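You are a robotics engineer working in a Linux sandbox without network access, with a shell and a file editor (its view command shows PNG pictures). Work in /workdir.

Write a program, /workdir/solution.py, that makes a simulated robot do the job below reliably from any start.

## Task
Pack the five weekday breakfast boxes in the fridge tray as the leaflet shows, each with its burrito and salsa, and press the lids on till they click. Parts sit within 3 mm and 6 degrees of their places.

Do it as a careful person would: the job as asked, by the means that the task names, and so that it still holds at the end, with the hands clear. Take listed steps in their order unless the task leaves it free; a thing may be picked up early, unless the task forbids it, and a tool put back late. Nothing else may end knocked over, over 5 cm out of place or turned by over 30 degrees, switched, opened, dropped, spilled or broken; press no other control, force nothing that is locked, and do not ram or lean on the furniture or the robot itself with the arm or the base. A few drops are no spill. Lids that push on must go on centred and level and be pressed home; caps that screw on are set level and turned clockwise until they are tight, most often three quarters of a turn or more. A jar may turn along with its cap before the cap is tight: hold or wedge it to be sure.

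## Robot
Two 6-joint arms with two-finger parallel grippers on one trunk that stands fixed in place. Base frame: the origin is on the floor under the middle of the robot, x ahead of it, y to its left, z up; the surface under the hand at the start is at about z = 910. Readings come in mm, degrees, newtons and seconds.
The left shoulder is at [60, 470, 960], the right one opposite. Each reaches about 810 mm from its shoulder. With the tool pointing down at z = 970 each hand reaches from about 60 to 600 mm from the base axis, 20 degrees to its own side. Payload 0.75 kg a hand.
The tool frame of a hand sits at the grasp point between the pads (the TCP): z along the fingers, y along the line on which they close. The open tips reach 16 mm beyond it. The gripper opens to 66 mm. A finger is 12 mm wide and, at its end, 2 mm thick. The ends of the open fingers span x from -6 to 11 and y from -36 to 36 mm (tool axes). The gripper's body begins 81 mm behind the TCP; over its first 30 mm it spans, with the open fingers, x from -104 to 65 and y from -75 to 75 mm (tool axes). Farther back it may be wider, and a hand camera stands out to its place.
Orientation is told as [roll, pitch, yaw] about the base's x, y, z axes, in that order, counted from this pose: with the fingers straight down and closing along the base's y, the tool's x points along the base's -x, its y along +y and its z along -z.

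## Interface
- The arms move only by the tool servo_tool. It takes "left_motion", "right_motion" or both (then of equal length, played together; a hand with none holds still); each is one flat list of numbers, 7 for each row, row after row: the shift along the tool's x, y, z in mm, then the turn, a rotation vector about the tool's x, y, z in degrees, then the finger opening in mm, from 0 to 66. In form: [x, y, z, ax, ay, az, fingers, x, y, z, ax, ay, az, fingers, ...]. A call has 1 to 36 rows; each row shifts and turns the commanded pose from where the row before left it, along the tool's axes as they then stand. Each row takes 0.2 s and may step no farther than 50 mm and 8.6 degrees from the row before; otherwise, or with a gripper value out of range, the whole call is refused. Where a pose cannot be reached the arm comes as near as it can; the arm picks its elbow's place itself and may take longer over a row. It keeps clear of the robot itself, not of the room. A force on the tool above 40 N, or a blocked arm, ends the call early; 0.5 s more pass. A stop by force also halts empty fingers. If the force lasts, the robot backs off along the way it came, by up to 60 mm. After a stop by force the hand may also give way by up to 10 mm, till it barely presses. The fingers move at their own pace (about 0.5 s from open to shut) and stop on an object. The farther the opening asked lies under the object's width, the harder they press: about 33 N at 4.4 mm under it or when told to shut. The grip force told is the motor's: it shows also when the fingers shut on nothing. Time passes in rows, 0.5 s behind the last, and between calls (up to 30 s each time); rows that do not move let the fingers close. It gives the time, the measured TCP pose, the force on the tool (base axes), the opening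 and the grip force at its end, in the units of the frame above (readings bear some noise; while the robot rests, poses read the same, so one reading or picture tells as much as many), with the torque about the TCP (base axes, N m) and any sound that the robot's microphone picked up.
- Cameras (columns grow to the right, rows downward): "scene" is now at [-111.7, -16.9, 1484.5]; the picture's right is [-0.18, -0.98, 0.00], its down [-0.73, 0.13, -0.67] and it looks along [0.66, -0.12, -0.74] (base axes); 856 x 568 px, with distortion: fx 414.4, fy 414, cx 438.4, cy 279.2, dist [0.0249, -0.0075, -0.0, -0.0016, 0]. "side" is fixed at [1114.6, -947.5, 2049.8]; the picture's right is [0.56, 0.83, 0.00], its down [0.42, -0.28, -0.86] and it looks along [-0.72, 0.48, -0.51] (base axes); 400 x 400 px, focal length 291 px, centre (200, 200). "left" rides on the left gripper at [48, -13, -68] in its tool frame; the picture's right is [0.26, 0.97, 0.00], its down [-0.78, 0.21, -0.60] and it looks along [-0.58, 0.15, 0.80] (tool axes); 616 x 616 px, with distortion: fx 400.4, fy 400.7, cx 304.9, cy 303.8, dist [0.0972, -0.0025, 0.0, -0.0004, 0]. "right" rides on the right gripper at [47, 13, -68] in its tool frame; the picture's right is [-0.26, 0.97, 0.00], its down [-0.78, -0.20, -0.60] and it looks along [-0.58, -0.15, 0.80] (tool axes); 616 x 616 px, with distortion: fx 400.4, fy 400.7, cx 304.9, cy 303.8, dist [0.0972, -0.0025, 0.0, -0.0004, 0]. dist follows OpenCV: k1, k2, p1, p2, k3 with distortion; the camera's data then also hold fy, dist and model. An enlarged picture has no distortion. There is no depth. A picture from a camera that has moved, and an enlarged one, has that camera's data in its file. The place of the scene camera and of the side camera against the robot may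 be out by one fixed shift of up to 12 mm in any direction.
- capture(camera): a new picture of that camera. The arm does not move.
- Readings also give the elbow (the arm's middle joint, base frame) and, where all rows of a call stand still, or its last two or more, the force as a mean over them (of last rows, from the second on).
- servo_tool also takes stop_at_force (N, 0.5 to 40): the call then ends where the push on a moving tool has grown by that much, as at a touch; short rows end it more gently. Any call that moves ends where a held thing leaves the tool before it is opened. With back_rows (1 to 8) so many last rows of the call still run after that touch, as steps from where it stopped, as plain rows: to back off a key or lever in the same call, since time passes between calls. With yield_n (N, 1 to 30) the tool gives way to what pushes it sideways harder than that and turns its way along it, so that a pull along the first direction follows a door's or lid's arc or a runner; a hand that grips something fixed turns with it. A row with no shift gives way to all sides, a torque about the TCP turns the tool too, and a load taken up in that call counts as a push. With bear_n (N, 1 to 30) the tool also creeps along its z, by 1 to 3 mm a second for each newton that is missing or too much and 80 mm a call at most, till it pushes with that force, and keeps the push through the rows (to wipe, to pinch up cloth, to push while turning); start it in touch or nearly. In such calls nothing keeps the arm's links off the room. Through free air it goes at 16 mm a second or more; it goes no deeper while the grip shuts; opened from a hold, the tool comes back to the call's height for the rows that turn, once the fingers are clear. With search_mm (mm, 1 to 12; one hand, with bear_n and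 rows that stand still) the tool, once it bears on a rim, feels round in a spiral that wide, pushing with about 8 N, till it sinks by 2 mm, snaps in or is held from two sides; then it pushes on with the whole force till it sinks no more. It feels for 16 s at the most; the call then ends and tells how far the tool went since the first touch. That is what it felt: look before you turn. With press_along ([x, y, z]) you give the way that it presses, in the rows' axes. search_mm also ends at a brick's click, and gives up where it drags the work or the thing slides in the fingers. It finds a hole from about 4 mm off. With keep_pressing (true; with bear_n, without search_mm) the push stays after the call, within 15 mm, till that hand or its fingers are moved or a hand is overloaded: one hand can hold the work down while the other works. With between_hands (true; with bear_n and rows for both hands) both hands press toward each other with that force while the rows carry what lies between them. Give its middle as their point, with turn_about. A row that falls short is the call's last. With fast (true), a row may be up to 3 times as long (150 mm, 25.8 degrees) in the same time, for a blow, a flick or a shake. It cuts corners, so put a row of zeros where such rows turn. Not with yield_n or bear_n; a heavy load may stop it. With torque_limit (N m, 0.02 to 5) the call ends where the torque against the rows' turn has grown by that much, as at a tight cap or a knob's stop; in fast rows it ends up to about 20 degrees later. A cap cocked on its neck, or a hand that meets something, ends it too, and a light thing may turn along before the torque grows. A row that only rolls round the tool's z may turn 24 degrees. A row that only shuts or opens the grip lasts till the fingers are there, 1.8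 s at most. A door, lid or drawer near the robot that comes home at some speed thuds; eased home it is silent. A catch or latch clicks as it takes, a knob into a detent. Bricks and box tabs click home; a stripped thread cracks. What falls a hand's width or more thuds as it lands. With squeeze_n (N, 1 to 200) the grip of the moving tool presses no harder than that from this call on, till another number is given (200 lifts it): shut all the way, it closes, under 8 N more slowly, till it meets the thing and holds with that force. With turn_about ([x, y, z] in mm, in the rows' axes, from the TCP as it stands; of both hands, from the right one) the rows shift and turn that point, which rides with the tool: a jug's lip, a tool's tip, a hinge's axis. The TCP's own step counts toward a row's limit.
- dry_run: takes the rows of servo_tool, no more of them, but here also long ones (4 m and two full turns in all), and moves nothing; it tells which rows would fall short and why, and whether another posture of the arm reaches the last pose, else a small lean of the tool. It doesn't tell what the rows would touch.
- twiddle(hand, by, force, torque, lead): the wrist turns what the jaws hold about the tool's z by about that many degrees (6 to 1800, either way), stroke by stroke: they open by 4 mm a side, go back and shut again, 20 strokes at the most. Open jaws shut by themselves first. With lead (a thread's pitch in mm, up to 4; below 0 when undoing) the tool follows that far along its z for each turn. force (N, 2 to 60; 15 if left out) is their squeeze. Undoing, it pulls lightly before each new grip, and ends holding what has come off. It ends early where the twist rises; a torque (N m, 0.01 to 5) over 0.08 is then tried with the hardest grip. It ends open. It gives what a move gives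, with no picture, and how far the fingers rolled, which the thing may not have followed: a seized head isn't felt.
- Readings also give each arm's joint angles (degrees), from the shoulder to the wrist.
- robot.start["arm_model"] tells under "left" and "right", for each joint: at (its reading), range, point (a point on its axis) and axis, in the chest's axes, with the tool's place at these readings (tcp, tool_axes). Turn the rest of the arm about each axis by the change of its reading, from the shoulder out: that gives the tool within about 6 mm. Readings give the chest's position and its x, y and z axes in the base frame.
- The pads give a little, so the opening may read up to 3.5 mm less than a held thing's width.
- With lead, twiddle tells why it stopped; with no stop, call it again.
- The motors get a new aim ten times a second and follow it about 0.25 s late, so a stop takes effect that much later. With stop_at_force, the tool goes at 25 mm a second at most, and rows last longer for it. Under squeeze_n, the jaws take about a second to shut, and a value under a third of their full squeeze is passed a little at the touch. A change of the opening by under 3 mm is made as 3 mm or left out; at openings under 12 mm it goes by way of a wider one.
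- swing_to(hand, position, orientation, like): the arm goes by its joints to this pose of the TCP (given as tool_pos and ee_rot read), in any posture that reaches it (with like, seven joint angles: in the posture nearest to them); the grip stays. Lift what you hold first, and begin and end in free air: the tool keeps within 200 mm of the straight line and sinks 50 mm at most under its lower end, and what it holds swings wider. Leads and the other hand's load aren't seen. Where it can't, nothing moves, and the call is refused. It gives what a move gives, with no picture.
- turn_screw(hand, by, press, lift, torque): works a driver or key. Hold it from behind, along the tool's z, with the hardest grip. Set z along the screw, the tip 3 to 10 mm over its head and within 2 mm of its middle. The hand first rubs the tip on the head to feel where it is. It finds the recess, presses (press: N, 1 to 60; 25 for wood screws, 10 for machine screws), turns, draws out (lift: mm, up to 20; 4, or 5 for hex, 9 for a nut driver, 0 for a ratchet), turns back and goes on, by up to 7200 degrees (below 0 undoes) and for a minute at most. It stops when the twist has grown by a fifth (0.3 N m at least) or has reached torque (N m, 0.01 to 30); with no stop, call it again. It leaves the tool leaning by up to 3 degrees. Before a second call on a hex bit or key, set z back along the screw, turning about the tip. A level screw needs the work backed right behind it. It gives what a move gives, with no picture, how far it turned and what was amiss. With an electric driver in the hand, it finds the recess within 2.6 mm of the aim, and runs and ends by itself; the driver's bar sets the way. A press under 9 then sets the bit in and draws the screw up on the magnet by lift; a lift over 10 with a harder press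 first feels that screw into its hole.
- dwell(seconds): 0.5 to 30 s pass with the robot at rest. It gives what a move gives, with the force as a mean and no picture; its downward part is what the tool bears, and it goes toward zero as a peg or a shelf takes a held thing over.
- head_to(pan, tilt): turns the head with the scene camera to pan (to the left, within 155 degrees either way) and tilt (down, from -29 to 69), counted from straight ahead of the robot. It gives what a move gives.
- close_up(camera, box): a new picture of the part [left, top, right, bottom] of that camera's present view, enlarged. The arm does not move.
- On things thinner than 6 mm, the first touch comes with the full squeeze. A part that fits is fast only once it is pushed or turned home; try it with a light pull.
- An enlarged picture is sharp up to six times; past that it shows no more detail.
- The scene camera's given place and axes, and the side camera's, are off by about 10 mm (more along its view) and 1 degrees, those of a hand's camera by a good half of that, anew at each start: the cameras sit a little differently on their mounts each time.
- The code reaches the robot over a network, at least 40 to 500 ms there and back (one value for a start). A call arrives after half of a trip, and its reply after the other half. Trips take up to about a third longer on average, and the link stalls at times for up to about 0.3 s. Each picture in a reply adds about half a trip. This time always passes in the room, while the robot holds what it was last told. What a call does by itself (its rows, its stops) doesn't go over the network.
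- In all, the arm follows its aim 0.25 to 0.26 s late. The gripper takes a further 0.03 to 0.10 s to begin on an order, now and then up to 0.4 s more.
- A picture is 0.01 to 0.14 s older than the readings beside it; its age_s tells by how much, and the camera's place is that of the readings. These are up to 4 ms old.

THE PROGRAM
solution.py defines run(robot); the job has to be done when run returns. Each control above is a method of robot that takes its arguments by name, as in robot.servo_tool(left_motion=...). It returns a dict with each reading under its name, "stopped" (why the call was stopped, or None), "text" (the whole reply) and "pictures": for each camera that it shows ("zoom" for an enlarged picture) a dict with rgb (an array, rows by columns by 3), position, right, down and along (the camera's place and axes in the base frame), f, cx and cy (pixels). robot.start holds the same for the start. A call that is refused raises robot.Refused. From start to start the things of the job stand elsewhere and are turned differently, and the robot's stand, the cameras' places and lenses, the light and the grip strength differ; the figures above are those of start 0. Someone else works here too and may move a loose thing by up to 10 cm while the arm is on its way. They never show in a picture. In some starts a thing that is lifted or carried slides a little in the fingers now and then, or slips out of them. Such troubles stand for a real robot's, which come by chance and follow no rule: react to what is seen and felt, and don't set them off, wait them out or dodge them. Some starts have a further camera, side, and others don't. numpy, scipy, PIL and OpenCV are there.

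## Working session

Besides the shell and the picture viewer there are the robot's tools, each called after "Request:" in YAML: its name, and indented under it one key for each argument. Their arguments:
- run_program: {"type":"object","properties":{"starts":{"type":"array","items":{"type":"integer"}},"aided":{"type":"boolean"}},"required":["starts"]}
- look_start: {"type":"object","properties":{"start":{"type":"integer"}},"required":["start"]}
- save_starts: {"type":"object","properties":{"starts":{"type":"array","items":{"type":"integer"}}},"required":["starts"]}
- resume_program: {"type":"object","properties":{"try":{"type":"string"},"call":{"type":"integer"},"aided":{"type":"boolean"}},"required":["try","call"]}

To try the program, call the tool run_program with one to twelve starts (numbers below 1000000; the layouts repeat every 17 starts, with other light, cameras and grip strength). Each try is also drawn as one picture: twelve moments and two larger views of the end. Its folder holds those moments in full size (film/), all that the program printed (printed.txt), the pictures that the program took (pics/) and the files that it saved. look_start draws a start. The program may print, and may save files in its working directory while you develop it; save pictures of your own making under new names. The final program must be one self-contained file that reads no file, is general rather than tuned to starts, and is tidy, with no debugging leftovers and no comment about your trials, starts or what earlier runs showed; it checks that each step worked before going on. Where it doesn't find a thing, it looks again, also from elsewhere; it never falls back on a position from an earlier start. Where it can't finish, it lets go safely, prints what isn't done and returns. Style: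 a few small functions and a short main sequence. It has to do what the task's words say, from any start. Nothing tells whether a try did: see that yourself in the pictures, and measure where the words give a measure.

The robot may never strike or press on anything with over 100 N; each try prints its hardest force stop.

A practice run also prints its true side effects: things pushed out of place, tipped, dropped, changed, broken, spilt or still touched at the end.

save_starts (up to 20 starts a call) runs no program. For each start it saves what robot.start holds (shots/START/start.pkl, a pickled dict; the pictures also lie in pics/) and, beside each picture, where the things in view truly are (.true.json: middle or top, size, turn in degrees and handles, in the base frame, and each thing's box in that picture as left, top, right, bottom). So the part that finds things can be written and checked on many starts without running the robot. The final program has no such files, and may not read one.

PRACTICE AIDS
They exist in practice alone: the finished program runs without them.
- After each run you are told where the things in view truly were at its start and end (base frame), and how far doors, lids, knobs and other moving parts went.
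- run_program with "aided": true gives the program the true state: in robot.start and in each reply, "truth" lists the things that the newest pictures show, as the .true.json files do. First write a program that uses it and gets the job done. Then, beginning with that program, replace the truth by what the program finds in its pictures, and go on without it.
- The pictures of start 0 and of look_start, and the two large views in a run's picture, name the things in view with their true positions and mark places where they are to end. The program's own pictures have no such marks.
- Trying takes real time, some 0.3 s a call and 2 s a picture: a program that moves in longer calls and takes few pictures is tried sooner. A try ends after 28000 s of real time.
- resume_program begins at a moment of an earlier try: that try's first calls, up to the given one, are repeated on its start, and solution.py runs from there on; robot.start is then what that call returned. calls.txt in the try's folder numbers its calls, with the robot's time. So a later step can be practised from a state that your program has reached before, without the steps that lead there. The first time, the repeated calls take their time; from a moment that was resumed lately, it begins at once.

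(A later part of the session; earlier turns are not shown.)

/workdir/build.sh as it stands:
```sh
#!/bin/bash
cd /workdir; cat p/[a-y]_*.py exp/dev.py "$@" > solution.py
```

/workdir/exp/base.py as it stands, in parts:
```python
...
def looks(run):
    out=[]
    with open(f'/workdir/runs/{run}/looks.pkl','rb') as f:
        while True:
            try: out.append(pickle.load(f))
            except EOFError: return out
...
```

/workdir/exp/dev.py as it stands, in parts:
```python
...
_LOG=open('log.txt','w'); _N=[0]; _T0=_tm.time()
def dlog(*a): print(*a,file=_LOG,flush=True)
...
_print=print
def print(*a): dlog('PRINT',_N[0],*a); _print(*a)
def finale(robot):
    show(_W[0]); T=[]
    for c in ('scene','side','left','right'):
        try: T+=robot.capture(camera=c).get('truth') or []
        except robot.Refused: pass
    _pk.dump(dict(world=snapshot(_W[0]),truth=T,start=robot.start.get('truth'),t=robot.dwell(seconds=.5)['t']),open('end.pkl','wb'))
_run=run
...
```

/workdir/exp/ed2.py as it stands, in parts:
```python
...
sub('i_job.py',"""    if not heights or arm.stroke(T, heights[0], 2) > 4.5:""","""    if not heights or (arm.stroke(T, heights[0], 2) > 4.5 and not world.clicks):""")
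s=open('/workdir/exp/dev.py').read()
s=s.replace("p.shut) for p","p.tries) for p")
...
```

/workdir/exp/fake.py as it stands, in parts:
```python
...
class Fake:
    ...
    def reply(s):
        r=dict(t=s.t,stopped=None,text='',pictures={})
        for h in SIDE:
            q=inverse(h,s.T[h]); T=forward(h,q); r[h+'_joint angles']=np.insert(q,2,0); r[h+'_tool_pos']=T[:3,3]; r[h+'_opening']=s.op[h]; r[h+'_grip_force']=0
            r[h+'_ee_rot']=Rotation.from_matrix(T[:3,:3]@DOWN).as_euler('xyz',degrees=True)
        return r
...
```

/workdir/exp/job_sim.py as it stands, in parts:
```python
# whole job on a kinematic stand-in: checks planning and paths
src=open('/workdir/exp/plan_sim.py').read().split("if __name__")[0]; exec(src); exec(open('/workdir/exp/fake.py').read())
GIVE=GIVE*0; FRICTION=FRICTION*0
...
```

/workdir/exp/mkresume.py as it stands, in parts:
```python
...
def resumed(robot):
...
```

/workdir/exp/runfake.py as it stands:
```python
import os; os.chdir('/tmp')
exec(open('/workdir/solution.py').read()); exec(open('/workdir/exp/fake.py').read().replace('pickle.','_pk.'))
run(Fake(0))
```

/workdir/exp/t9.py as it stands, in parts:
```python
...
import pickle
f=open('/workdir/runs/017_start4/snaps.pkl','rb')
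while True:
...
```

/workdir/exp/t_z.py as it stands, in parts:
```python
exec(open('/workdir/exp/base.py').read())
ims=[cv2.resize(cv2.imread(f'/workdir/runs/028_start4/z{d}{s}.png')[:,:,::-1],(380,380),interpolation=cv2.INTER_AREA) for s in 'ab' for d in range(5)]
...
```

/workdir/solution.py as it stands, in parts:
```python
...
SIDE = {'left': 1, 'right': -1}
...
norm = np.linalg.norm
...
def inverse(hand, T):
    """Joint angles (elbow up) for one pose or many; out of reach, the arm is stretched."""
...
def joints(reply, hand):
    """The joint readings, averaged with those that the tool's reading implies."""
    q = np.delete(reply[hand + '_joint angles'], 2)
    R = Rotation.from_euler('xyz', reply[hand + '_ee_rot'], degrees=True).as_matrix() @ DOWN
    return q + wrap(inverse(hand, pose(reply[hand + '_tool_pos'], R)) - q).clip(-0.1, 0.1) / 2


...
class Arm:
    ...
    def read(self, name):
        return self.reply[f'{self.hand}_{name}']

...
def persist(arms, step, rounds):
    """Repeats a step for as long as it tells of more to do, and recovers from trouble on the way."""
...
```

Request:
run_program:
  starts: [31,32,20,18,28,27,25,22]
  aided: true

```text
start 31: the program crashed; ended at 4 s after 2 calls; force stops 0; side effects: none; picture: runs/029_start31/film.png
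truly, at the start (base frame, mm): fridge tray middle [546.0, -74.0, 918.0], turned -90.0 degrees; breakfast box middle [429.0, 318.0, 926.0], turned -175.0 degrees; red-taped burrito middle [350.0, 167.0, 931.0], turned -87.0 degrees; salsa cup middle [303.0, -211.0, 930.0], turned -82.0 degrees; breakfast box middle [614.0, 278.0, 926.0], turned 177.0 degrees; green-taped burrito middle [357.0, -140.0, 931.0], turned -88.0 degrees; salsa cup middle [397.0, -216.0, 930.0], turned -98.0 degrees; breakfast box middle [762.0, 265.0, 926.0], turned -70.0 degrees; red-taped burrito middle [365.0, -3.0, 931.0], turned -95.0 degrees; salsa cup middle [333.0, -272.0, 930.0], turned -89.0 degrees; breakfast box middle [345.0, 325.0, 926.0], turned 179.0 degrees; green-taped burrito middle [358.0, 85.0, 931.0], turned -68.0 degrees; salsa cup middle [350.0, -339.0, 930.0], turned -85.0 degrees; breakfast box middle [522.0, 273.0, 926.0], turned 180.0 degrees; red-taped burrito middle [366.0, -81.0, 931.0], turned -88.0 degrees; salsa cup middle [451.0, -340.0, 930.0], turned 71.0 degrees
truly, at the end (base frame, mm): fridge tray middle [546.0, -74.0, 918.0], turned -90.0 degrees; breakfast box middle [429.0, 318.0, 926.0], turned -175.0 degrees; red-taped burrito middle [350.0, 167.0, 931.0], turned -87.0 degrees; salsa cup middle [303.0, -211.0, 930.0], turned -82.0 degrees; breakfast box middle [614.0, 278.0, 926.0], turned 177.0 degrees; green-taped burrito middle [357.0, -140.0, 931.0], turned -88.0 degrees; salsa cup middle [397.0, -216.0, 930.0], turned -98.0 degrees; breakfast box middle [762.0, 265.0, 926.0], turned -70.0 degrees; red-taped burrito middle [365.0, -3.0, 931.0], turned -95.0 degrees; salsa cup middle [333.0, -272.0, 930.0], turned -89.0 degrees; breakfast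 box middle [345.0, 325.0, 926.0], turned 179.0 degrees; green-taped burrito middle [358.0, 85.0, 931.0], turned -68.0 degrees; salsa cup middle [350.0, -339.0, 930.0], turned -85.0 degrees; breakfast box middle [522.0, 273.0, 926.0], turned 180.0 degrees; red-taped burrito middle [366.0, -81.0, 931.0], turned -88.0 degrees; salsa cup middle [451.0, -340.0, 930.0], turned 71.0 degrees
Traceback (most recent call last):
  File "solution.py", line 1658, in run
    try: _run(robot)
         ~~~~^^^^^^^
  File "solution.py", line 1532, in run
    persist(arms, look_round, 3)
    ~~~~~~~^^^^^^^^^^^^^^^^^^^^^
  File "solution.py", line 1522, in persist
    if not step(arms):
           ~~~~^^^^^^
  File "solution.py", line 1501, in look_round
    arm.look()
    ~~~~~~~~^^
  File "solution.py", line 1568, in _dlook
    dlog('  look',_N[0],self.hand[0],'t=%.0f'%self.reply['t'],' '.join('%s%s:%.2f/%d'%(p.hue[0],p.kind[:3],x.match,x.seen) for p,x in f.items()),
    ~~~~^^^^^^^^^^^^^^^^^^^^^^^^^^^^^^^^^^^^^^^^^^^^^^^^^^^^^^^^^^^^^^^^^^^^^^^^^^^^^^^^^^^^^^^^^^^^^^^^^^^^^^^^^^^^^^^^^^^^^^^^^^^^^^^^^^^^^^^^^
  File "solution.py", line 1542, in dlog
    def dlog(*a): print(*a,file=_LOG,flush=True)
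                  ~~~~~^^^^^^^^^^^^^^^^^^^^^^^^^
TypeError: print() got an unexpected keyword argument 'file'

During handling of the above exception, another exception occurred:

Traceback (most recent call last):
  File "solution.py", line 1659, in run
    finally: finale(robot)
             ~~~~~~^^^^^^^
  File "solution.py", line 1651, in finale
    show(_W[0]); T=[]
    ~~~~^^^^^^^
  File "solution.py", line 1600, in show
    for p in w.parts: dlog(' ',p,'?' if p.base is None else '%.1f %.1f %.1f %.1f'%(*w.pose(p)[:3,3],heading(w.pose(p))),p.hand or '',p.day)
                      ~~~~^^^^^^^^^^^^^^^^^^^^^^^^^^^^^^^^^^^^^^^^^^^^^^^^^^^^^^^^^^^^^^^^^^^^^^^^^^^^^^^^^^^^^^^^^^^^^^^^^^^^^^^^^^^^^^^^^
  File "solution.py", line 1542, in dlog
    def dlog(*a): print(*a,file=_LOG,flush=True)
                  ~~~~~^^^^^^^^^^^^^^^^^^^^^^^^^
TypeError: print() got an unexpected keyword argument 'file'

start 32: the program crashed; ended at 3 s after 2 calls; force stops 0; side effects: none; picture: runs/029_start32/film.png
truly, at the start (base frame, mm): fridge tray middle [556.0, -82.0, 918.0], turned -90.0 degrees; breakfast box middle [427.0, 293.0, 926.0], turned 174.0 degrees; red-taped burrito middle [364.0, 153.0, 931.0], turned -85.0 degrees; salsa cup middle [316.0, -209.0, 930.0], turned -99.0 degrees; breakfast box middle [675.0, 255.0, 926.0], turned 161.0 degrees; green-taped burrito middle [368.0, -145.0, 931.0], turned -87.0 degrees; salsa cup middle [409.0, -214.0, 930.0], turned -101.0 degrees; breakfast box middle [812.0, 255.0, 926.0], turned -167.0 degrees; red-taped burrito middle [376.0, 3.0, 931.0], turned -82.0 degrees; salsa cup middle [407.0, -276.0, 930.0], turned -2.0 degrees; breakfast box middle [333.0, 303.0, 926.0], turned -176.0 degrees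; green-taped burrito middle [380.0, 85.0, 931.0], turned -93.0 degrees; salsa cup middle [328.0, -326.0, 930.0], turned 57.0 degrees; breakfast box middle [531.0, 279.0, 926.0], turned -179.0 degrees; red-taped burrito middle [374.0, -70.0, 931.0], turned -83.0 degrees; salsa cup middle [414.0, -336.0, 930.0], turned -91.0 degrees
truly, at the end (base frame, mm): fridge tray middle [556.0, -82.0, 918.0], turned -90.0 degrees; breakfast box middle [427.0, 293.0, 926.0], turned 174.0 degrees; red-taped burrito middle [364.0, 153.0, 931.0], turned -85.0 degrees; salsa cup middle [316.0, -209.0, 930.0], turned -99.0 degrees; breakfast box middle [675.0, 255.0, 926.0], turned 161.0 degrees; green-taped burrito middle [368.0, -145.0, 931.0], turned -87.0 degrees; salsa cup middle [409.0, -214.0, 930.0], turned -101.0 degrees; breakfast box middle [812.0, 255.0, 926.0], turned -167.0 degrees; red-taped burrito middle [376.0, 3.0, 931.0], turned -82.0 degrees; salsa cup middle [407.0, -276.0, 930.0], turned -2.0 degrees; breakfast box middle [333.0, 303.0, 926.0], turned -176.0 degrees; green-taped burrito middle [380.0, 85.0, 931.0], turned -93.0 degrees; salsa cup middle [328.0, -326.0, 930.0], turned 57.0 degrees; breakfast box middle [531.0, 279.0, 926.0], turned -179.0 degrees; red-taped burrito middle [374.0, -70.0, 931.0], turned -83.0 degrees; salsa cup middle [414.0, -336.0, 930.0], turned -91.0 degrees
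Traceback (most recent call last):
  File "solution.py", line 1658, in run
    try: _run(robot)
         ~~~~^^^^^^^
  File "solution.py", line 1532, in run
    persist(arms, look_round, 3)
    ~~~~~~~^^^^^^^^^^^^^^^^^^^^^
  File "solution.py", line 1522, in persist
    if not step(arms):
           ~~~~^^^^^^
  File "solution.py", line 1501, in look_round
    arm.look()
    ~~~~~~~~^^
  File "solution.py", line 1568, in _dlook
    dlog('  look',_N[0],self.hand[0],'t=%.0f'%self.reply['t'],' '.join('%s%s:%.2f/%d'%(p.hue[0],p.kind[:3],x.match,x.seen) for p,x in f.items()),
    ~~~~^^^^^^^^^^^^^^^^^^^^^^^^^^^^^^^^^^^^^^^^^^^^^^^^^^^^^^^^^^^^^^^^^^^^^^^^^^^^^^^^^^^^^^^^^^^^^^^^^^^^^^^^^^^^^^^^^^^^^^^^^^^^^^^^^^^^^^^^^
  File "solution.py", line 1542, in dlog
    def dlog(*a): print(*a,file=_LOG,flush=True)
                  ~~~~~^^^^^^^^^^^^^^^^^^^^^^^^^
TypeError: print() got an unexpected keyword argument 'file'

During handling of the above exception, another exception occurred:

Traceback (most recent call last):
  File "solution.py", line 1659, in run
    finally: finale(robot)
             ~~~~~~^^^^^^^
  File "solution.py", line 1651, in finale
    show(_W[0]); T=[]
    ~~~~^^^^^^^
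  File "solution.py", line 1600, in show
    for p in w.parts: dlog(' ',p,'?' if p.base is None else '%.1f %.1f %.1f %.1f'%(*w.pose(p)[:3,3],heading(w.pose(p))),p.hand or '',p.day)
                      ~~~~^^^^^^^^^^^^^^^^^^^^^^^^^^^^^^^^^^^^^^^^^^^^^^^^^^^^^^^^^^^^^^^^^^^^^^^^^^^^^^^^^^^^^^^^^^^^^^^^^^^^^^^^^^^^^^^^^
  File "solution.py", line 1542, in dlog
    def dlog(*a): print(*a,file=_LOG,flush=True)
                  ~~~~~^^^^^^^^^^^^^^^^^^^^^^^^^
TypeError: print() got an unexpected keyword argument 'file'

start 20: the program crashed; ended at 3 s after 2 calls; force stops 0; side effects: none; picture: runs/029_start20/film.png
truly, at the start (base frame, mm): fridge tray middle [546.0, -74.0, 918.0], turned -90.0 degrees; breakfast box middle [430.0, 291.0, 926.0], turned 178.0 degrees; red-taped burrito middle [354.0, 147.0, 931.0], turned -78.0 degrees; salsa cup middle [328.0, -203.0, 930.0], turned -169.0 degrees; breakfast box middle [632.0, 294.0, 926.0], turned 176.0 degrees; green-taped burrito middle [366.0, -133.0, 931.0], turned -83.0 degrees; salsa cup middle [400.0, -199.0, 930.0], turned -85.0 degrees; breakfast box middle [767.0, 273.0, 926.0], turned -55.0 degrees; red-taped burrito middle [367.0, -1.0, 931.0], turned -82.0 degrees; salsa cup middle [335.0, -290.0, 930.0], turned -112.0 degrees; breakfast box middle [341.0, 380.0, 926.0], turned 173.0 degrees; green-taped burrito middle [350.0, 72.0, 931.0], turned -88.0 degrees; salsa cup middle [308.0, -366.0, 930.0], turned 26.0 degrees; breakfast box middle [534.0, 302.0, 926.0], turned 169.0 degrees; red-taped burrito middle [362.0, -68.0, 931.0], turned -88.0 degrees; salsa cup middle [432.0, -341.0, 930.0], turned -94.0 degrees
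truly, at the end (base frame, mm): fridge tray middle [546.0, -74.0, 918.0], turned -90.0 degrees; breakfast box middle [430.0, 291.0, 926.0], turned 178.0 degrees; red-taped burrito middle [354.0, 147.0, 931.0], turned -78.0 degrees; salsa cup middle [328.0, -203.0, 930.0], turned -169.0 degrees; breakfast box middle [632.0, 294.0, 926.0], turned 176.0 degrees; green-taped burrito middle [366.0, -133.0, 931.0], turned -83.0 degrees; salsa cup middle [400.0, -199.0, 930.0], turned -85.0 degrees; breakfast box middle [767.0, 273.0, 926.0], turned -55.0 degrees; red-taped burrito middle [367.0, -1.0, 931.0], turned -82.0 degrees; salsa cup middle [335.0, -290.0, 930.0], turned -112.0 degrees; breakfast box middle [341.0, 380.0, 926.0], turned 173.0 degrees; green-taped burrito middle [350.0, 72.0, 931.0], turned -88.0 degrees; salsa cup middle [308.0, -366.0, 930.0], turned 26.0 degrees; breakfast box middle [534.0, 302.0, 926.0], turned 169.0 degrees; red-taped burrito middle [362.0, -68.0, 931.0], turned -88.0 degrees; salsa cup middle [432.0, -341.0, 930.0], turned -94.0 degrees
Traceback (most recent call last):
  File "solution.py", line 1658, in run
    try: _run(robot)
         ~~~~^^^^^^^
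  File "solution.py", line 1532, in run
    persist(arms, look_round, 3)
    ~~~~~~~^^^^^^^^^^^^^^^^^^^^^
  File "solution.py", line 1522, in persist
    if not step(arms):
           ~~~~^^^^^^
  File "solution.py", line 1501, in look_round
    arm.look()
    ~~~~~~~~^^
  File "solution.py", line 1568, in _dlook
    dlog('  look',_N[0],self.hand[0],'t=%.0f'%self.reply['t'],' '.join('%s%s:%.2f/%d'%(p.hue[0],p.kind[:3],x.match,x.seen) for p,x in f.items()),
    ~~~~^^^^^^^^^^^^^^^^^^^^^^^^^^^^^^^^^^^^^^^^^^^^^^^^^^^^^^^^^^^^^^^^^^^^^^^^^^^^^^^^^^^^^^^^^^^^^^^^^^^^^^^^^^^^^^^^^^^^^^^^^^^^^^^^^^^^^^^^^
  File "solution.py", line 1542, in dlog
    def dlog(*a): print(*a,file=_LOG,flush=True)
                  ~~~~~^^^^^^^^^^^^^^^^^^^^^^^^^
TypeError: print() got an unexpected keyword argument 'file'

During handling of the above exception, another exception occurred:

Traceback (most recent call last):
  File "solution.py", line 1659, in run
    finally: finale(robot)
             ~~~~~~^^^^^^^
  File "solution.py", line 1651, in finale
    show(_W[0]); T=[]
    ~~~~^^^^^^^
  File "solution.py", line 1600, in show
    for p in w.parts: dlog(' ',p,'?' if p.base is None else '%.1f %.1f %.1f %.1f'%(*w.pose(p)[:3,3],heading(w.pose(p))),p.hand or '',p.day)
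                      ~~~~^^^^^^^^^^^^^^^^^^^^^^^^^^^^^^^^^^^^^^^^^^^^^^^^^^^^^^^^^^^^^^^^^^^^^^^^^^^^^^^^^^^^^^^^^^^^^^^^^^^^^^^^^^^^^^^^^
  File "solution.py", line 1542, in dlog
    def dlog(*a): print(*a,file=_LOG,flush=True)
                  ~~~~~^^^^^^^^^^^^^^^^^^^^^^^^^
TypeError: print() got an unexpected keyword argument 'file'

start 18: the program crashed; ended at 4 s after 2 calls; force stops 0; side effects: none; picture: runs/029_start18/film.png
truly, at the start (base frame, mm): fridge tray middle [547.0, 26.0, 918.0], turned -90.0 degrees; breakfast box middle [448.0, 406.0, 926.0], turned -179.0 degrees; red-taped burrito middle [355.0, 247.0, 931.0], turned -87.0 degrees; salsa cup middle [342.0, -119.0, 930.0], turned -96.0 degrees; breakfast box middle [705.0, 444.0, 926.0], turned 14.0 degrees; green-taped burrito middle [368.0, -56.0, 931.0], turned -90.0 degrees; salsa cup middle [403.0, -131.0, 930.0], turned -95.0 degrees; breakfast box middle [774.0, 304.0, 926.0], turned -88.0 degrees; red-taped burrito middle [353.0, 113.0, 931.0], turned -86.0 degrees; salsa cup middle [391.0, -229.0, 930.0], turned -98.0 degrees; breakfast box middle [350.0, 386.0, 926.0], turned -13.0 degrees; green-taped burrito middle [370.0, 180.0, 931.0], turned -85.0 degrees; salsa cup middle [324.0, -219.0, 930.0], turned -65.0 degrees; breakfast box middle [586.0, 380.0, 926.0], turned -19.0 degrees; red-taped burrito middle [342.0, 30.0, 931.0], turned -86.0 degrees; salsa cup middle [461.0, -228.0, 930.0], turned -165.0 degrees
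truly, at the end (base frame, mm): fridge tray middle [547.0, 26.0, 918.0], turned -90.0 degrees; breakfast box middle [448.0, 406.0, 926.0], turned -179.0 degrees; red-taped burrito middle [355.0, 247.0, 931.0], turned -87.0 degrees; salsa cup middle [342.0, -119.0, 930.0], turned -96.0 degrees; breakfast box middle [705.0, 444.0, 926.0], turned 14.0 degrees; green-taped burrito middle [368.0, -56.0, 931.0], turned -90.0 degrees; salsa cup middle [403.0, -131.0, 930.0], turned -95.0 degrees; breakfast box middle [774.0, 304.0, 926.0], turned -88.0 degrees; red-taped burrito middle [353.0, 113.0, 931.0], turned -86.0 degrees; salsa cup middle [391.0, -229.0, 930.0], turned -98.0 degrees; breakfast box middle [350.0, 386.0, 926.0], turned -13.0 degrees; green-taped burrito middle [370.0, 180.0, 931.0], turned -85.0 degrees; salsa cup middle [324.0, -219.0, 930.0], turned -65.0 degrees; breakfast box middle [586.0, 380.0, 926.0], turned -19.0 degrees; red-taped burrito middle [342.0, 30.0, 931.0], turned -86.0 degrees; salsa cup middle [461.0, -228.0, 930.0], turned -165.0 degrees
Traceback (most recent call last):
  File "solution.py", line 1658, in run
    try: _run(robot)
         ~~~~^^^^^^^
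  File "solution.py", line 1532, in run
    persist(arms, look_round, 3)
    ~~~~~~~^^^^^^^^^^^^^^^^^^^^^
  File "solution.py", line 1522, in persist
    if not step(arms):
           ~~~~^^^^^^
  File "solution.py", line 1501, in look_round
    arm.look()
    ~~~~~~~~^^
  File "solution.py", line 1568, in _dlook
    dlog('  look',_N[0],self.hand[0],'t=%.0f'%self.reply['t'],' '.join('%s%s:%.2f/%d'%(p.hue[0],p.kind[:3],x.match,x.seen) for p,x in f.items()),
    ~~~~^^^^^^^^^^^^^^^^^^^^^^^^^^^^^^^^^^^^^^^^^^^^^^^^^^^^^^^^^^^^^^^^^^^^^^^^^^^^^^^^^^^^^^^^^^^^^^^^^^^^^^^^^^^^^^^^^^^^^^^^^^^^^^^^^^^^^^^^^
  File "solution.py", line 1542, in dlog
    def dlog(*a): print(*a,file=_LOG,flush=True)
                  ~~~~~^^^^^^^^^^^^^^^^^^^^^^^^^
TypeError: print() got an unexpected keyword argument 'file'

During handling of the above exception, another exception occurred:

Traceback (most recent call last):
  File "solution.py", line 1659, in run
    finally: finale(robot)
             ~~~~~~^^^^^^^
  File "solution.py", line 1651, in finale
    show(_W[0]); T=[]
    ~~~~^^^^^^^
  File "solution.py", line 1600, in show
    for p in w.parts: dlog(' ',p,'?' if p.base is None else '%.1f %.1f %.1f %.1f'%(*w.pose(p)[:3,3],heading(w.pose(p))),p.hand or '',p.day)
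                      ~~~~^^^^^^^^^^^^^^^^^^^^^^^^^^^^^^^^^^^^^^^^^^^^^^^^^^^^^^^^^^^^^^^^^^^^^^^^^^^^^^^^^^^^^^^^^^^^^^^^^^^^^^^^^^^^^^^^^
  File "solution.py", line 1542, in dlog
    def dlog(*a): print(*a,file=_LOG,flush=True)
                  ~~~~~^^^^^^^^^^^^^^^^^^^^^^^^^
TypeError: print() got an unexpected keyword argument 'file'

start 28: the program crashed; ended at 3 s after 2 calls; force stops 0; side effects: none; picture: runs/029_start28/film.png
truly, at the start (base frame, mm): fridge tray middle [546.0, -74.0, 918.0], turned -90.0 degrees; breakfast box middle [423.0, 358.0, 926.0], turned -9.0 degrees; red-taped burrito middle [356.0, 160.0, 931.0], turned -85.0 degrees; salsa cup middle [323.0, -199.0, 930.0], turned -72.0 degrees; breakfast box middle [603.0, 274.0, 926.0], turned 176.0 degrees; green-taped burrito middle [374.0, -132.0, 931.0], turned -89.0 degrees; salsa cup middle [402.0, -215.0, 930.0], turned -83.0 degrees; breakfast box middle [755.0, 344.0, 926.0], turned -55.0 degrees; red-taped burrito middle [374.0, 7.0, 931.0], turned -88.0 degrees; salsa cup middle [317.0, -266.0, 930.0], turned -99.0 degrees; breakfast box middle [315.0, 307.0, 926.0], turned 5.0 degrees; green-taped burrito middle [340.0, 79.0, 931.0], turned -90.0 degrees; salsa cup middle [319.0, -342.0, 930.0], turned -64.0 degrees; breakfast box middle [518.0, 291.0, 926.0], turned -178.0 degrees; red-taped burrito middle [364.0, -59.0, 931.0], turned -92.0 degrees; salsa cup middle [422.0, -351.0, 930.0], turned 148.0 degrees
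truly, at the end (base frame, mm): fridge tray middle [546.0, -74.0, 918.0], turned -90.0 degrees; breakfast box middle [423.0, 358.0, 926.0], turned -9.0 degrees; red-taped burrito middle [356.0, 160.0, 931.0], turned -85.0 degrees; salsa cup middle [323.0, -199.0, 930.0], turned -72.0 degrees; breakfast box middle [603.0, 274.0, 926.0], turned 176.0 degrees; green-taped burrito middle [374.0, -132.0, 931.0], turned -89.0 degrees; salsa cup middle [402.0, -215.0, 930.0], turned -83.0 degrees; breakfast box middle [755.0, 344.0, 926.0], turned -55.0 degrees; red-taped burrito middle [374.0, 7.0, 931.0], turned -88.0 degrees; salsa cup middle [317.0, -266.0, 930.0], turned -99.0 degrees; breakfast box middle [315.0, 307.0, 926.0], turned 5.0 degrees; green-taped burrito middle [340.0, 79.0, 931.0], turned -90.0 degrees; salsa cup middle [319.0, -342.0, 930.0], turned -64.0 degrees; breakfast box middle [518.0, 291.0, 926.0], turned -178.0 degrees; red-taped burrito middle [364.0, -59.0, 931.0], turned -92.0 degrees; salsa cup middle [422.0, -351.0, 930.0], turned 148.0 degrees
Traceback (most recent call last):
  File "solution.py", line 1658, in run
    try: _run(robot)
         ~~~~^^^^^^^
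  File "solution.py", line 1532, in run
    persist(arms, look_round, 3)
    ~~~~~~~^^^^^^^^^^^^^^^^^^^^^
  File "solution.py", line 1522, in persist
    if not step(arms):
           ~~~~^^^^^^
  File "solution.py", line 1501, in look_round
    arm.look()
    ~~~~~~~~^^
  File "solution.py", line 1568, in _dlook
    dlog('  look',_N[0],self.hand[0],'t=%.0f'%self.reply['t'],' '.join('%s%s:%.2f/%d'%(p.hue[0],p.kind[:3],x.match,x.seen) for p,x in f.items()),
    ~~~~^^^^^^^^^^^^^^^^^^^^^^^^^^^^^^^^^^^^^^^^^^^^^^^^^^^^^^^^^^^^^^^^^^^^^^^^^^^^^^^^^^^^^^^^^^^^^^^^^^^^^^^^^^^^^^^^^^^^^^^^^^^^^^^^^^^^^^^^^
  File "solution.py", line 1542, in dlog
    def dlog(*a): print(*a,file=_LOG,flush=True)
                  ~~~~~^^^^^^^^^^^^^^^^^^^^^^^^^
TypeError: print() got an unexpected keyword argument 'file'

During handling of the above exception, another exception occurred:

Traceback (most recent call last):
  File "solution.py", line 1659, in run
    finally: finale(robot)
             ~~~~~~^^^^^^^
  File "solution.py", line 1651, in finale
    show(_W[0]); T=[]
    ~~~~^^^^^^^
  File "solution.py", line 1600, in show
    for p in w.parts: dlog(' ',p,'?' if p.base is None else '%.1f %.1f %.1f %.1f'%(*w.pose(p)[:3,3],heading(w.pose(p))),p.hand or '',p.day)
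                      ~~~~^^^^^^^^^^^^^^^^^^^^^^^^^^^^^^^^^^^^^^^^^^^^^^^^^^^^^^^^^^^^^^^^^^^^^^^^^^^^^^^^^^^^^^^^^^^^^^^^^^^^^^^^^^^^^^^^^
  File "solution.py", line 1542, in dlog
    def dlog(*a): print(*a,file=_LOG,flush=True)
                  ~~~~~^^^^^^^^^^^^^^^^^^^^^^^^^
TypeError: print() got an unexpected keyword argument 'file'

start 27: the program crashed; ended at 3 s after 2 calls; force stops 0; side effects: none; picture: runs/029_start27/film.png
truly, at the start (base frame, mm): fridge tray middle [546.0, -74.0, 918.0], turned -90.0 degrees; breakfast box middle [436.0, 308.0, 926.0], turned -179.0 degrees; red-taped burrito middle [345.0, 143.0, 931.0], turned -86.0 degrees; salsa cup middle [322.0, -234.0, 930.0], turned 8.0 degrees; breakfast box middle [612.0, 305.0, 926.0], turned 176.0 degrees; green-taped burrito middle [348.0, -137.0, 931.0], turned -88.0 degrees; salsa cup middle [404.0, -226.0, 930.0], turned -93.0 degrees; breakfast box middle [714.0, 256.0, 926.0], turned 8.0 degrees; red-taped burrito middle [343.0, 3.0, 931.0], turned -101.0 degrees; salsa cup middle [325.0, -310.0, 930.0], turned 100.0 degrees; breakfast box middle [350.0, 327.0, 926.0], turned 175.0 degrees; green-taped burrito middle [374.0, 81.0, 931.0], turned -89.0 degrees; salsa cup middle [616.0, -558.0, 930.0], turned -119.0 degrees; breakfast box middle [524.0, 313.0, 926.0], turned -176.0 degrees; red-taped burrito middle [349.0, -67.0, 931.0], turned -86.0 degrees; salsa cup middle [402.0, -345.0, 930.0], turned -58.0 degrees
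truly, at the end (base frame, mm): fridge tray middle [546.0, -74.0, 918.0], turned -90.0 degrees; breakfast box middle [436.0, 308.0, 926.0], turned -179.0 degrees; red-taped burrito middle [345.0, 143.0, 931.0], turned -86.0 degrees; salsa cup middle [322.0, -234.0, 930.0], turned 8.0 degrees; breakfast box middle [612.0, 305.0, 926.0], turned 176.0 degrees; green-taped burrito middle [348.0, -137.0, 931.0], turned -88.0 degrees; salsa cup middle [404.0, -226.0, 930.0], turned -93.0 degrees; breakfast box middle [714.0, 256.0, 926.0], turned 8.0 degrees; red-taped burrito middle [343.0, 3.0, 931.0], turned -101.0 degrees; salsa cup middle [325.0, -310.0, 930.0], turned 100.0 degrees; breakfast box middle [350.0, 327.0, 926.0], turned 175.0 degrees; green-taped burrito middle [374.0, 81.0, 931.0], turned -89.0 degrees; salsa cup middle [616.0, -558.0, 930.0], turned -119.0 degrees; breakfast box middle [524.0, 313.0, 926.0], turned -176.0 degrees; red-taped burrito middle [349.0, -67.0, 931.0], turned -86.0 degrees; salsa cup middle [402.0, -345.0, 930.0], turned -58.0 degrees
Traceback (most recent call last):
  File "solution.py", line 1658, in run
    try: _run(robot)
         ~~~~^^^^^^^
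  File "solution.py", line 1532, in run
    persist(arms, look_round, 3)
    ~~~~~~~^^^^^^^^^^^^^^^^^^^^^
  File "solution.py", line 1522, in persist
    if not step(arms):
           ~~~~^^^^^^
  File "solution.py", line 1501, in look_round
    arm.look()
    ~~~~~~~~^^
  File "solution.py", line 1568, in _dlook
    dlog('  look',_N[0],self.hand[0],'t=%.0f'%self.reply['t'],' '.join('%s%s:%.2f/%d'%(p.hue[0],p.kind[:3],x.match,x.seen) for p,x in f.items()),
    ~~~~^^^^^^^^^^^^^^^^^^^^^^^^^^^^^^^^^^^^^^^^^^^^^^^^^^^^^^^^^^^^^^^^^^^^^^^^^^^^^^^^^^^^^^^^^^^^^^^^^^^^^^^^^^^^^^^^^^^^^^^^^^^^^^^^^^^^^^^^^
  File "solution.py", line 1542, in dlog
    def dlog(*a): print(*a,file=_LOG,flush=True)
                  ~~~~~^^^^^^^^^^^^^^^^^^^^^^^^^
TypeError: print() got an unexpected keyword argument 'file'

During handling of the above exception, another exception occurred:

Traceback (most recent call last):
  File "solution.py", line 1659, in run
    finally: finale(robot)
             ~~~~~~^^^^^^^
  File "solution.py", line 1651, in finale
    show(_W[0]); T=[]
    ~~~~^^^^^^^
  File "solution.py", line 1600, in show
    for p in w.parts: dlog(' ',p,'?' if p.base is None else '%.1f %.1f %.1f %.1f'%(*w.pose(p)[:3,3],heading(w.pose(p))),p.hand or '',p.day)
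                      ~~~~^^^^^^^^^^^^^^^^^^^^^^^^^^^^^^^^^^^^^^^^^^^^^^^^^^^^^^^^^^^^^^^^^^^^^^^^^^^^^^^^^^^^^^^^^^^^^^^^^^^^^^^^^^^^^^^^^
  File "solution.py", line 1542, in dlog
    def dlog(*a): print(*a,file=_LOG,flush=True)
                  ~~~~~^^^^^^^^^^^^^^^^^^^^^^^^^
TypeError: print() got an unexpected keyword argument 'file'

start 25: the program crashed; ended at 4 s after 2 calls; force stops 0; side effects: none; picture: runs/029_start25/film.png
truly, at the start (base frame, mm): fridge tray middle [551.0, 37.0, 918.0], turned -90.0 degrees; breakfast box middle [435.0, 405.0, 926.0], turned -178.0 degrees; red-taped burrito middle [374.0, 252.0, 931.0], turned -85.0 degrees; salsa cup middle [303.0, -113.0, 930.0], turned 179.0 degrees; breakfast box middle [622.0, 407.0, 926.0], turned 6.0 degrees; green-taped burrito middle [378.0, -32.0, 931.0], turned -94.0 degrees; salsa cup middle [385.0, -101.0, 930.0], turned -95.0 degrees; breakfast box middle [790.0, 382.0, 926.0], turned 29.0 degrees; red-taped burrito middle [356.0, 99.0, 931.0], turned -95.0 degrees; salsa cup middle [399.0, -172.0, 930.0], turned -106.0 degrees; breakfast box middle [345.0, 404.0, 926.0], turned 178.0 degrees; green-taped burrito middle [358.0, 174.0, 931.0], turned -75.0 degrees; salsa cup middle [313.0, -206.0, 930.0], turned -99.0 degrees; breakfast box middle [536.0, 424.0, 926.0], turned 179.0 degrees; red-taped burrito middle [362.0, 32.0, 931.0], turned -88.0 degrees; salsa cup middle [442.0, -243.0, 930.0], turned -65.0 degrees
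truly, at the end (base frame, mm): fridge tray middle [551.0, 37.0, 918.0], turned -90.0 degrees; breakfast box middle [435.0, 405.0, 926.0], turned -178.0 degrees; red-taped burrito middle [374.0, 252.0, 931.0], turned -85.0 degrees; salsa cup middle [303.0, -113.0, 930.0], turned 179.0 degrees; breakfast box middle [622.0, 407.0, 926.0], turned 6.0 degrees; green-taped burrito middle [378.0, -32.0, 931.0], turned -94.0 degrees; salsa cup middle [385.0, -101.0, 930.0], turned -95.0 degrees; breakfast box middle [790.0, 382.0, 926.0], turned 29.0 degrees; red-taped burrito middle [356.0, 99.0, 931.0], turned -95.0 degrees; salsa cup middle [399.0, -172.0, 930.0], turned -106.0 degrees; breakfast box middle [345.0, 404.0, 926.0], turned 178.0 degrees; green-taped burrito middle [358.0, 174.0, 931.0], turned -75.0 degrees; salsa cup middle [313.0, -206.0, 930.0], turned -99.0 degrees; breakfast box middle [536.0, 424.0, 926.0], turned 179.0 degrees; red-taped burrito middle [362.0, 32.0, 931.0], turned -88.0 degrees; salsa cup middle [442.0, -243.0, 930.0], turned -65.0 degrees
Traceback (most recent call last):
  File "solution.py", line 1658, in run
    try: _run(robot)
         ~~~~^^^^^^^
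  File "solution.py", line 1532, in run
    persist(arms, look_round, 3)
    ~~~~~~~^^^^^^^^^^^^^^^^^^^^^
  File "solution.py", line 1522, in persist
    if not step(arms):
           ~~~~^^^^^^
  File "solution.py", line 1501, in look_round
    arm.look()
    ~~~~~~~~^^
  File "solution.py", line 1568, in _dlook
    dlog('  look',_N[0],self.hand[0],'t=%.0f'%self.reply['t'],' '.join('%s%s:%.2f/%d'%(p.hue[0],p.kind[:3],x.match,x.seen) for p,x in f.items()),
    ~~~~^^^^^^^^^^^^^^^^^^^^^^^^^^^^^^^^^^^^^^^^^^^^^^^^^^^^^^^^^^^^^^^^^^^^^^^^^^^^^^^^^^^^^^^^^^^^^^^^^^^^^^^^^^^^^^^^^^^^^^^^^^^^^^^^^^^^^^^^^
  File "solution.py", line 1542, in dlog
    def dlog(*a): print(*a,file=_LOG,flush=True)
                  ~~~~~^^^^^^^^^^^^^^^^^^^^^^^^^
TypeError: print() got an unexpected keyword argument 'file'

During handling of the above exception, another exception occurred:

Traceback (most recent call last):
  File "solution.py", line 1659, in run
    finally: finale(robot)
             ~~~~~~^^^^^^^
  File "solution.py", line 1651, in finale
    show(_W[0]); T=[]
    ~~~~^^^^^^^
  File "solution.py", line 1600, in show
    for p in w.parts: dlog(' ',p,'?' if p.base is None else '%.1f %.1f %.1f %.1f'%(*w.pose(p)[:3,3],heading(w.pose(p))),p.hand or '',p.day)
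                      ~~~~^^^^^^^^^^^^^^^^^^^^^^^^^^^^^^^^^^^^^^^^^^^^^^^^^^^^^^^^^^^^^^^^^^^^^^^^^^^^^^^^^^^^^^^^^^^^^^^^^^^^^^^^^^^^^^^^^
  File "solution.py", line 1542, in dlog
    def dlog(*a): print(*a,file=_LOG,flush=True)
                  ~~~~~^^^^^^^^^^^^^^^^^^^^^^^^^
TypeError: print() got an unexpected keyword argument 'file'

start 22: the program crashed; ended at 3 s after 2 calls; force stops 0; side effects: none; picture: runs/029_start22/film.png
truly, at the start (base frame, mm): fridge tray middle [544.0, -58.0, 918.0], turned -90.0 degrees; breakfast box middle [437.0, 292.0, 926.0], turned -180.0 degrees; red-taped burrito middle [364.0, 160.0, 931.0], turned -92.0 degrees; salsa cup middle [303.0, -263.0, 930.0], turned -173.0 degrees; breakfast box middle [606.0, 291.0, 926.0], turned 179.0 degrees; green-taped burrito middle [338.0, -146.0, 931.0], turned -93.0 degrees; salsa cup middle [402.0, -214.0, 930.0], turned -90.0 degrees; breakfast box middle [773.0, 273.0, 926.0], turned 134.0 degrees; red-taped burrito middle [367.0, 6.0, 931.0], turned -87.0 degrees; salsa cup middle [381.0, -281.0, 930.0], turned -83.0 degrees; breakfast box middle [346.0, 304.0, 926.0], turned -171.0 degrees; green-taped burrito middle [360.0, 91.0, 931.0], turned -93.0 degrees; salsa cup middle [331.0, -359.0, 930.0], turned -146.0 degrees; breakfast box middle [513.0, 313.0, 926.0], turned -179.0 degrees; red-taped burrito middle [352.0, -68.0, 931.0], turned -72.0 degrees; salsa cup middle [451.0, -342.0, 930.0], turned -127.0 degrees
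truly, at the end (base frame, mm): fridge tray middle [544.0, -58.0, 918.0], turned -90.0 degrees; breakfast box middle [437.0, 292.0, 926.0], turned -180.0 degrees; red-taped burrito middle [364.0, 160.0, 931.0], turned -92.0 degrees; salsa cup middle [303.0, -263.0, 930.0], turned -173.0 degrees; breakfast box middle [606.0, 291.0, 926.0], turned 179.0 degrees; green-taped burrito middle [338.0, -146.0, 931.0], turned -93.0 degrees; salsa cup middle [402.0, -214.0, 930.0], turned -90.0 degrees; breakfast box middle [773.0, 273.0, 926.0], turned 134.0 degrees; red-taped burrito middle [367.0, 6.0, 931.0], turned -87.0 degrees; salsa cup middle [381.0, -281.0, 930.0], turned -83.0 degrees; breakfast box middle [346.0, 304.0, 926.0], turned -171.0 degrees; green-taped burrito middle [360.0, 91.0, 931.0], turned -93.0 degrees; salsa cup middle [331.0, -359.0, 930.0], turned -146.0 degrees; breakfast box middle [513.0, 313.0, 926.0], turned -179.0 degrees; red-taped burrito middle [352.0, -68.0, 931.0], turned -72.0 degrees; salsa cup middle [451.0, -342.0, 930.0], turned -127.0 degrees
Traceback (most recent call last):
  File "solution.py", line 1658, in run
    try: _run(robot)
         ~~~~^^^^^^^
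  File "solution.py", line 1532, in run
    persist(arms, look_round, 3)
    ~~~~~~~^^^^^^^^^^^^^^^^^^^^^
  File "solution.py", line 1522, in persist
    if not step(arms):
           ~~~~^^^^^^
  File "solution.py", line 1501, in look_round
    arm.look()
    ~~~~~~~~^^
  File "solution.py", line 1568, in _dlook
    dlog('  look',_N[0],self.hand[0],'t=%.0f'%self.reply['t'],' '.join('%s%s:%.2f/%d'%(p.hue[0],p.kind[:3],x.match,x.seen) for p,x in f.items()),
    ~~~~^^^^^^^^^^^^^^^^^^^^^^^^^^^^^^^^^^^^^^^^^^^^^^^^^^^^^^^^^^^^^^^^^^^^^^^^^^^^^^^^^^^^^^^^^^^^^^^^^^^^^^^^^^^^^^^^^^^^^^^^^^^^^^^^^^^^^^^^^
  File "solution.py", line 1542, in dlog
    def dlog(*a): print(*a,file=_LOG,flush=True)
                  ~~~~~^^^^^^^^^^^^^^^^^^^^^^^^^
TypeError: print() got an unexpected keyword argument 'file'

During handling of the above exception, another exception occurred:

Traceback (most recent call last):
  File "solution.py", line 1659, in run
    finally: finale(robot)
             ~~~~~~^^^^^^^
  File "solution.py", line 1651, in finale
    show(_W[0]); T=[]
    ~~~~^^^^^^^
  File "solution.py", line 1600, in show
    for p in w.parts: dlog(' ',p,'?' if p.base is None else '%.1f %.1f %.1f %.1f'%(*w.pose(p)[:3,3],heading(w.pose(p))),p.hand or '',p.day)
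                      ~~~~^^^^^^^^^^^^^^^^^^^^^^^^^^^^^^^^^^^^^^^^^^^^^^^^^^^^^^^^^^^^^^^^^^^^^^^^^^^^^^^^^^^^^^^^^^^^^^^^^^^^^^^^^^^^^^^^^
  File "solution.py", line 1542, in dlog
    def dlog(*a): print(*a,file=_LOG,flush=True)
                  ~~~~~^^^^^^^^^^^^^^^^^^^^^^^^^
TypeError: print() got an unexpected keyword argument 'file'
```

```bash
cd /workdir && python3 - <<'E'
s=open('/workdir/exp/dev.py').read()
s=s.replace("def dlog(*a): print(*a,file=_LOG,flush=True)","def dlog(*a): _LOG.write(' '.join(map(str,a))+'\\n'); _LOG.flush()")
s=s.replace("""    try: _run(robot)
    finally: finale(robot)
""","""    guarded(_run,robot)
def guarded(f,robot):
    import traceback
    for g in (f,finale):
        try: g(robot)
        except Exception as e: dlog('CRASH',traceback.format_exc()); _print('CRASH',repr(e)[:100])
""")
open('/workdir/exp/dev.py','w').write(s)
E
cat > exp/r3.py <<'E'
def _main(robot):
    world,arms=resumed(robot); persist(arms,advance,90); persist(arms,stand_clear,4)
def run(robot): guarded(_main,robot)
E
cat > exp/smoke.py <<'E'
# runs the built solution.py for a while on a kinematic stand-in that replays the pictures of a real try
import os,runpy,sys
exec(open('/workdir/exp/base.py').read()); exec(open('/workdir/exp/fake.py').read())
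L=looks('017_start4'); os.makedirs('/tmp/smoke',exist_ok=True); os.chdir('/tmp/smoke')
class Stop(BaseException): pass
class F(Fake):
    n=0
    def capture(s,camera):
        s.n+=1
        if s.n>int(sys.argv[1]): raise Stop
        if camera not in SIDE: return s.reply()
        q=inverse(camera,s.T[camera]); d=min((d for d in L if d['hand']==camera),key=lambda d:norm(joints(d['reply'],camera)-q))
        pic=dict(d['pic']); pic['rgb']=cv2.imdecode(pic['rgb'],1); return dict(s.reply(),pictures={camera:pic})
    def dwell(s,seconds): return s.reply()
try: runpy.run_path('/workdir/solution.py')['run'](F(4))
except Stop: print('smoke ok')
E
./build.sh && python3 exp/smoke.py 30 2>&1 | tail -8; tail -n 12 /tmp/smoke/log.txt | cut -c1-160; rm -rf runs/029_*
```

```text
CRASH KeyError('left_ft_force')
  green burrito ?  None
  red burrito ?  None
  red cup 407.4 -361.0 910.0 -0.0  None
  red cup 324.8 -217.8 910.0 -0.1  None
  green cup 327.0 -326.5 910.0 0.0  None
  green cup ?  None
  red cup ?  None
  clear lid 446.7 -528.5 910.0 87.6  None
  clear lid 335.8 -509.0 910.1 96.2  None
  clear lid 559.5 -405.5 910.0 89.4  None
  clear lid ?  None
  clear lid ?  None
```

```bash
cd /workdir && sed -i "s/r\[h+'_grip_force'\]=0/r[h+'_grip_force']=0; r[h+'_ft_force']=[0,0,0]/" exp/fake.py && python3 exp/smoke.py 45 2>&1 | tail -4; grep -v "^  [a-z]* [a-z]* " /tmp/smoke/log.txt | tail -n 8 | cut -c1-160
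```

```text
Trying again: the red box has moved
Trying again: the red box has moved
Trying again: the red box has moved
smoke ok
SURVEY 99 1
  look 102 l t=255 rbur:0.98/64 rbur:0.98/45 +green burrito +red burrito
  look 104 l t=258 rbur:1.00/64 gbur:0.94/51 rbur:0.94/66 gbur:1.00/66
  look 106 l t=261 rbur:1.00/35 gbur:1.00/66 rbur:1.00/64 +red box
ADVANCE 106
PICK 106 red box (428,275,910,-94) L0/28
  look 109 l t=275 
INSPECT 109 [428.3 275.2]
```

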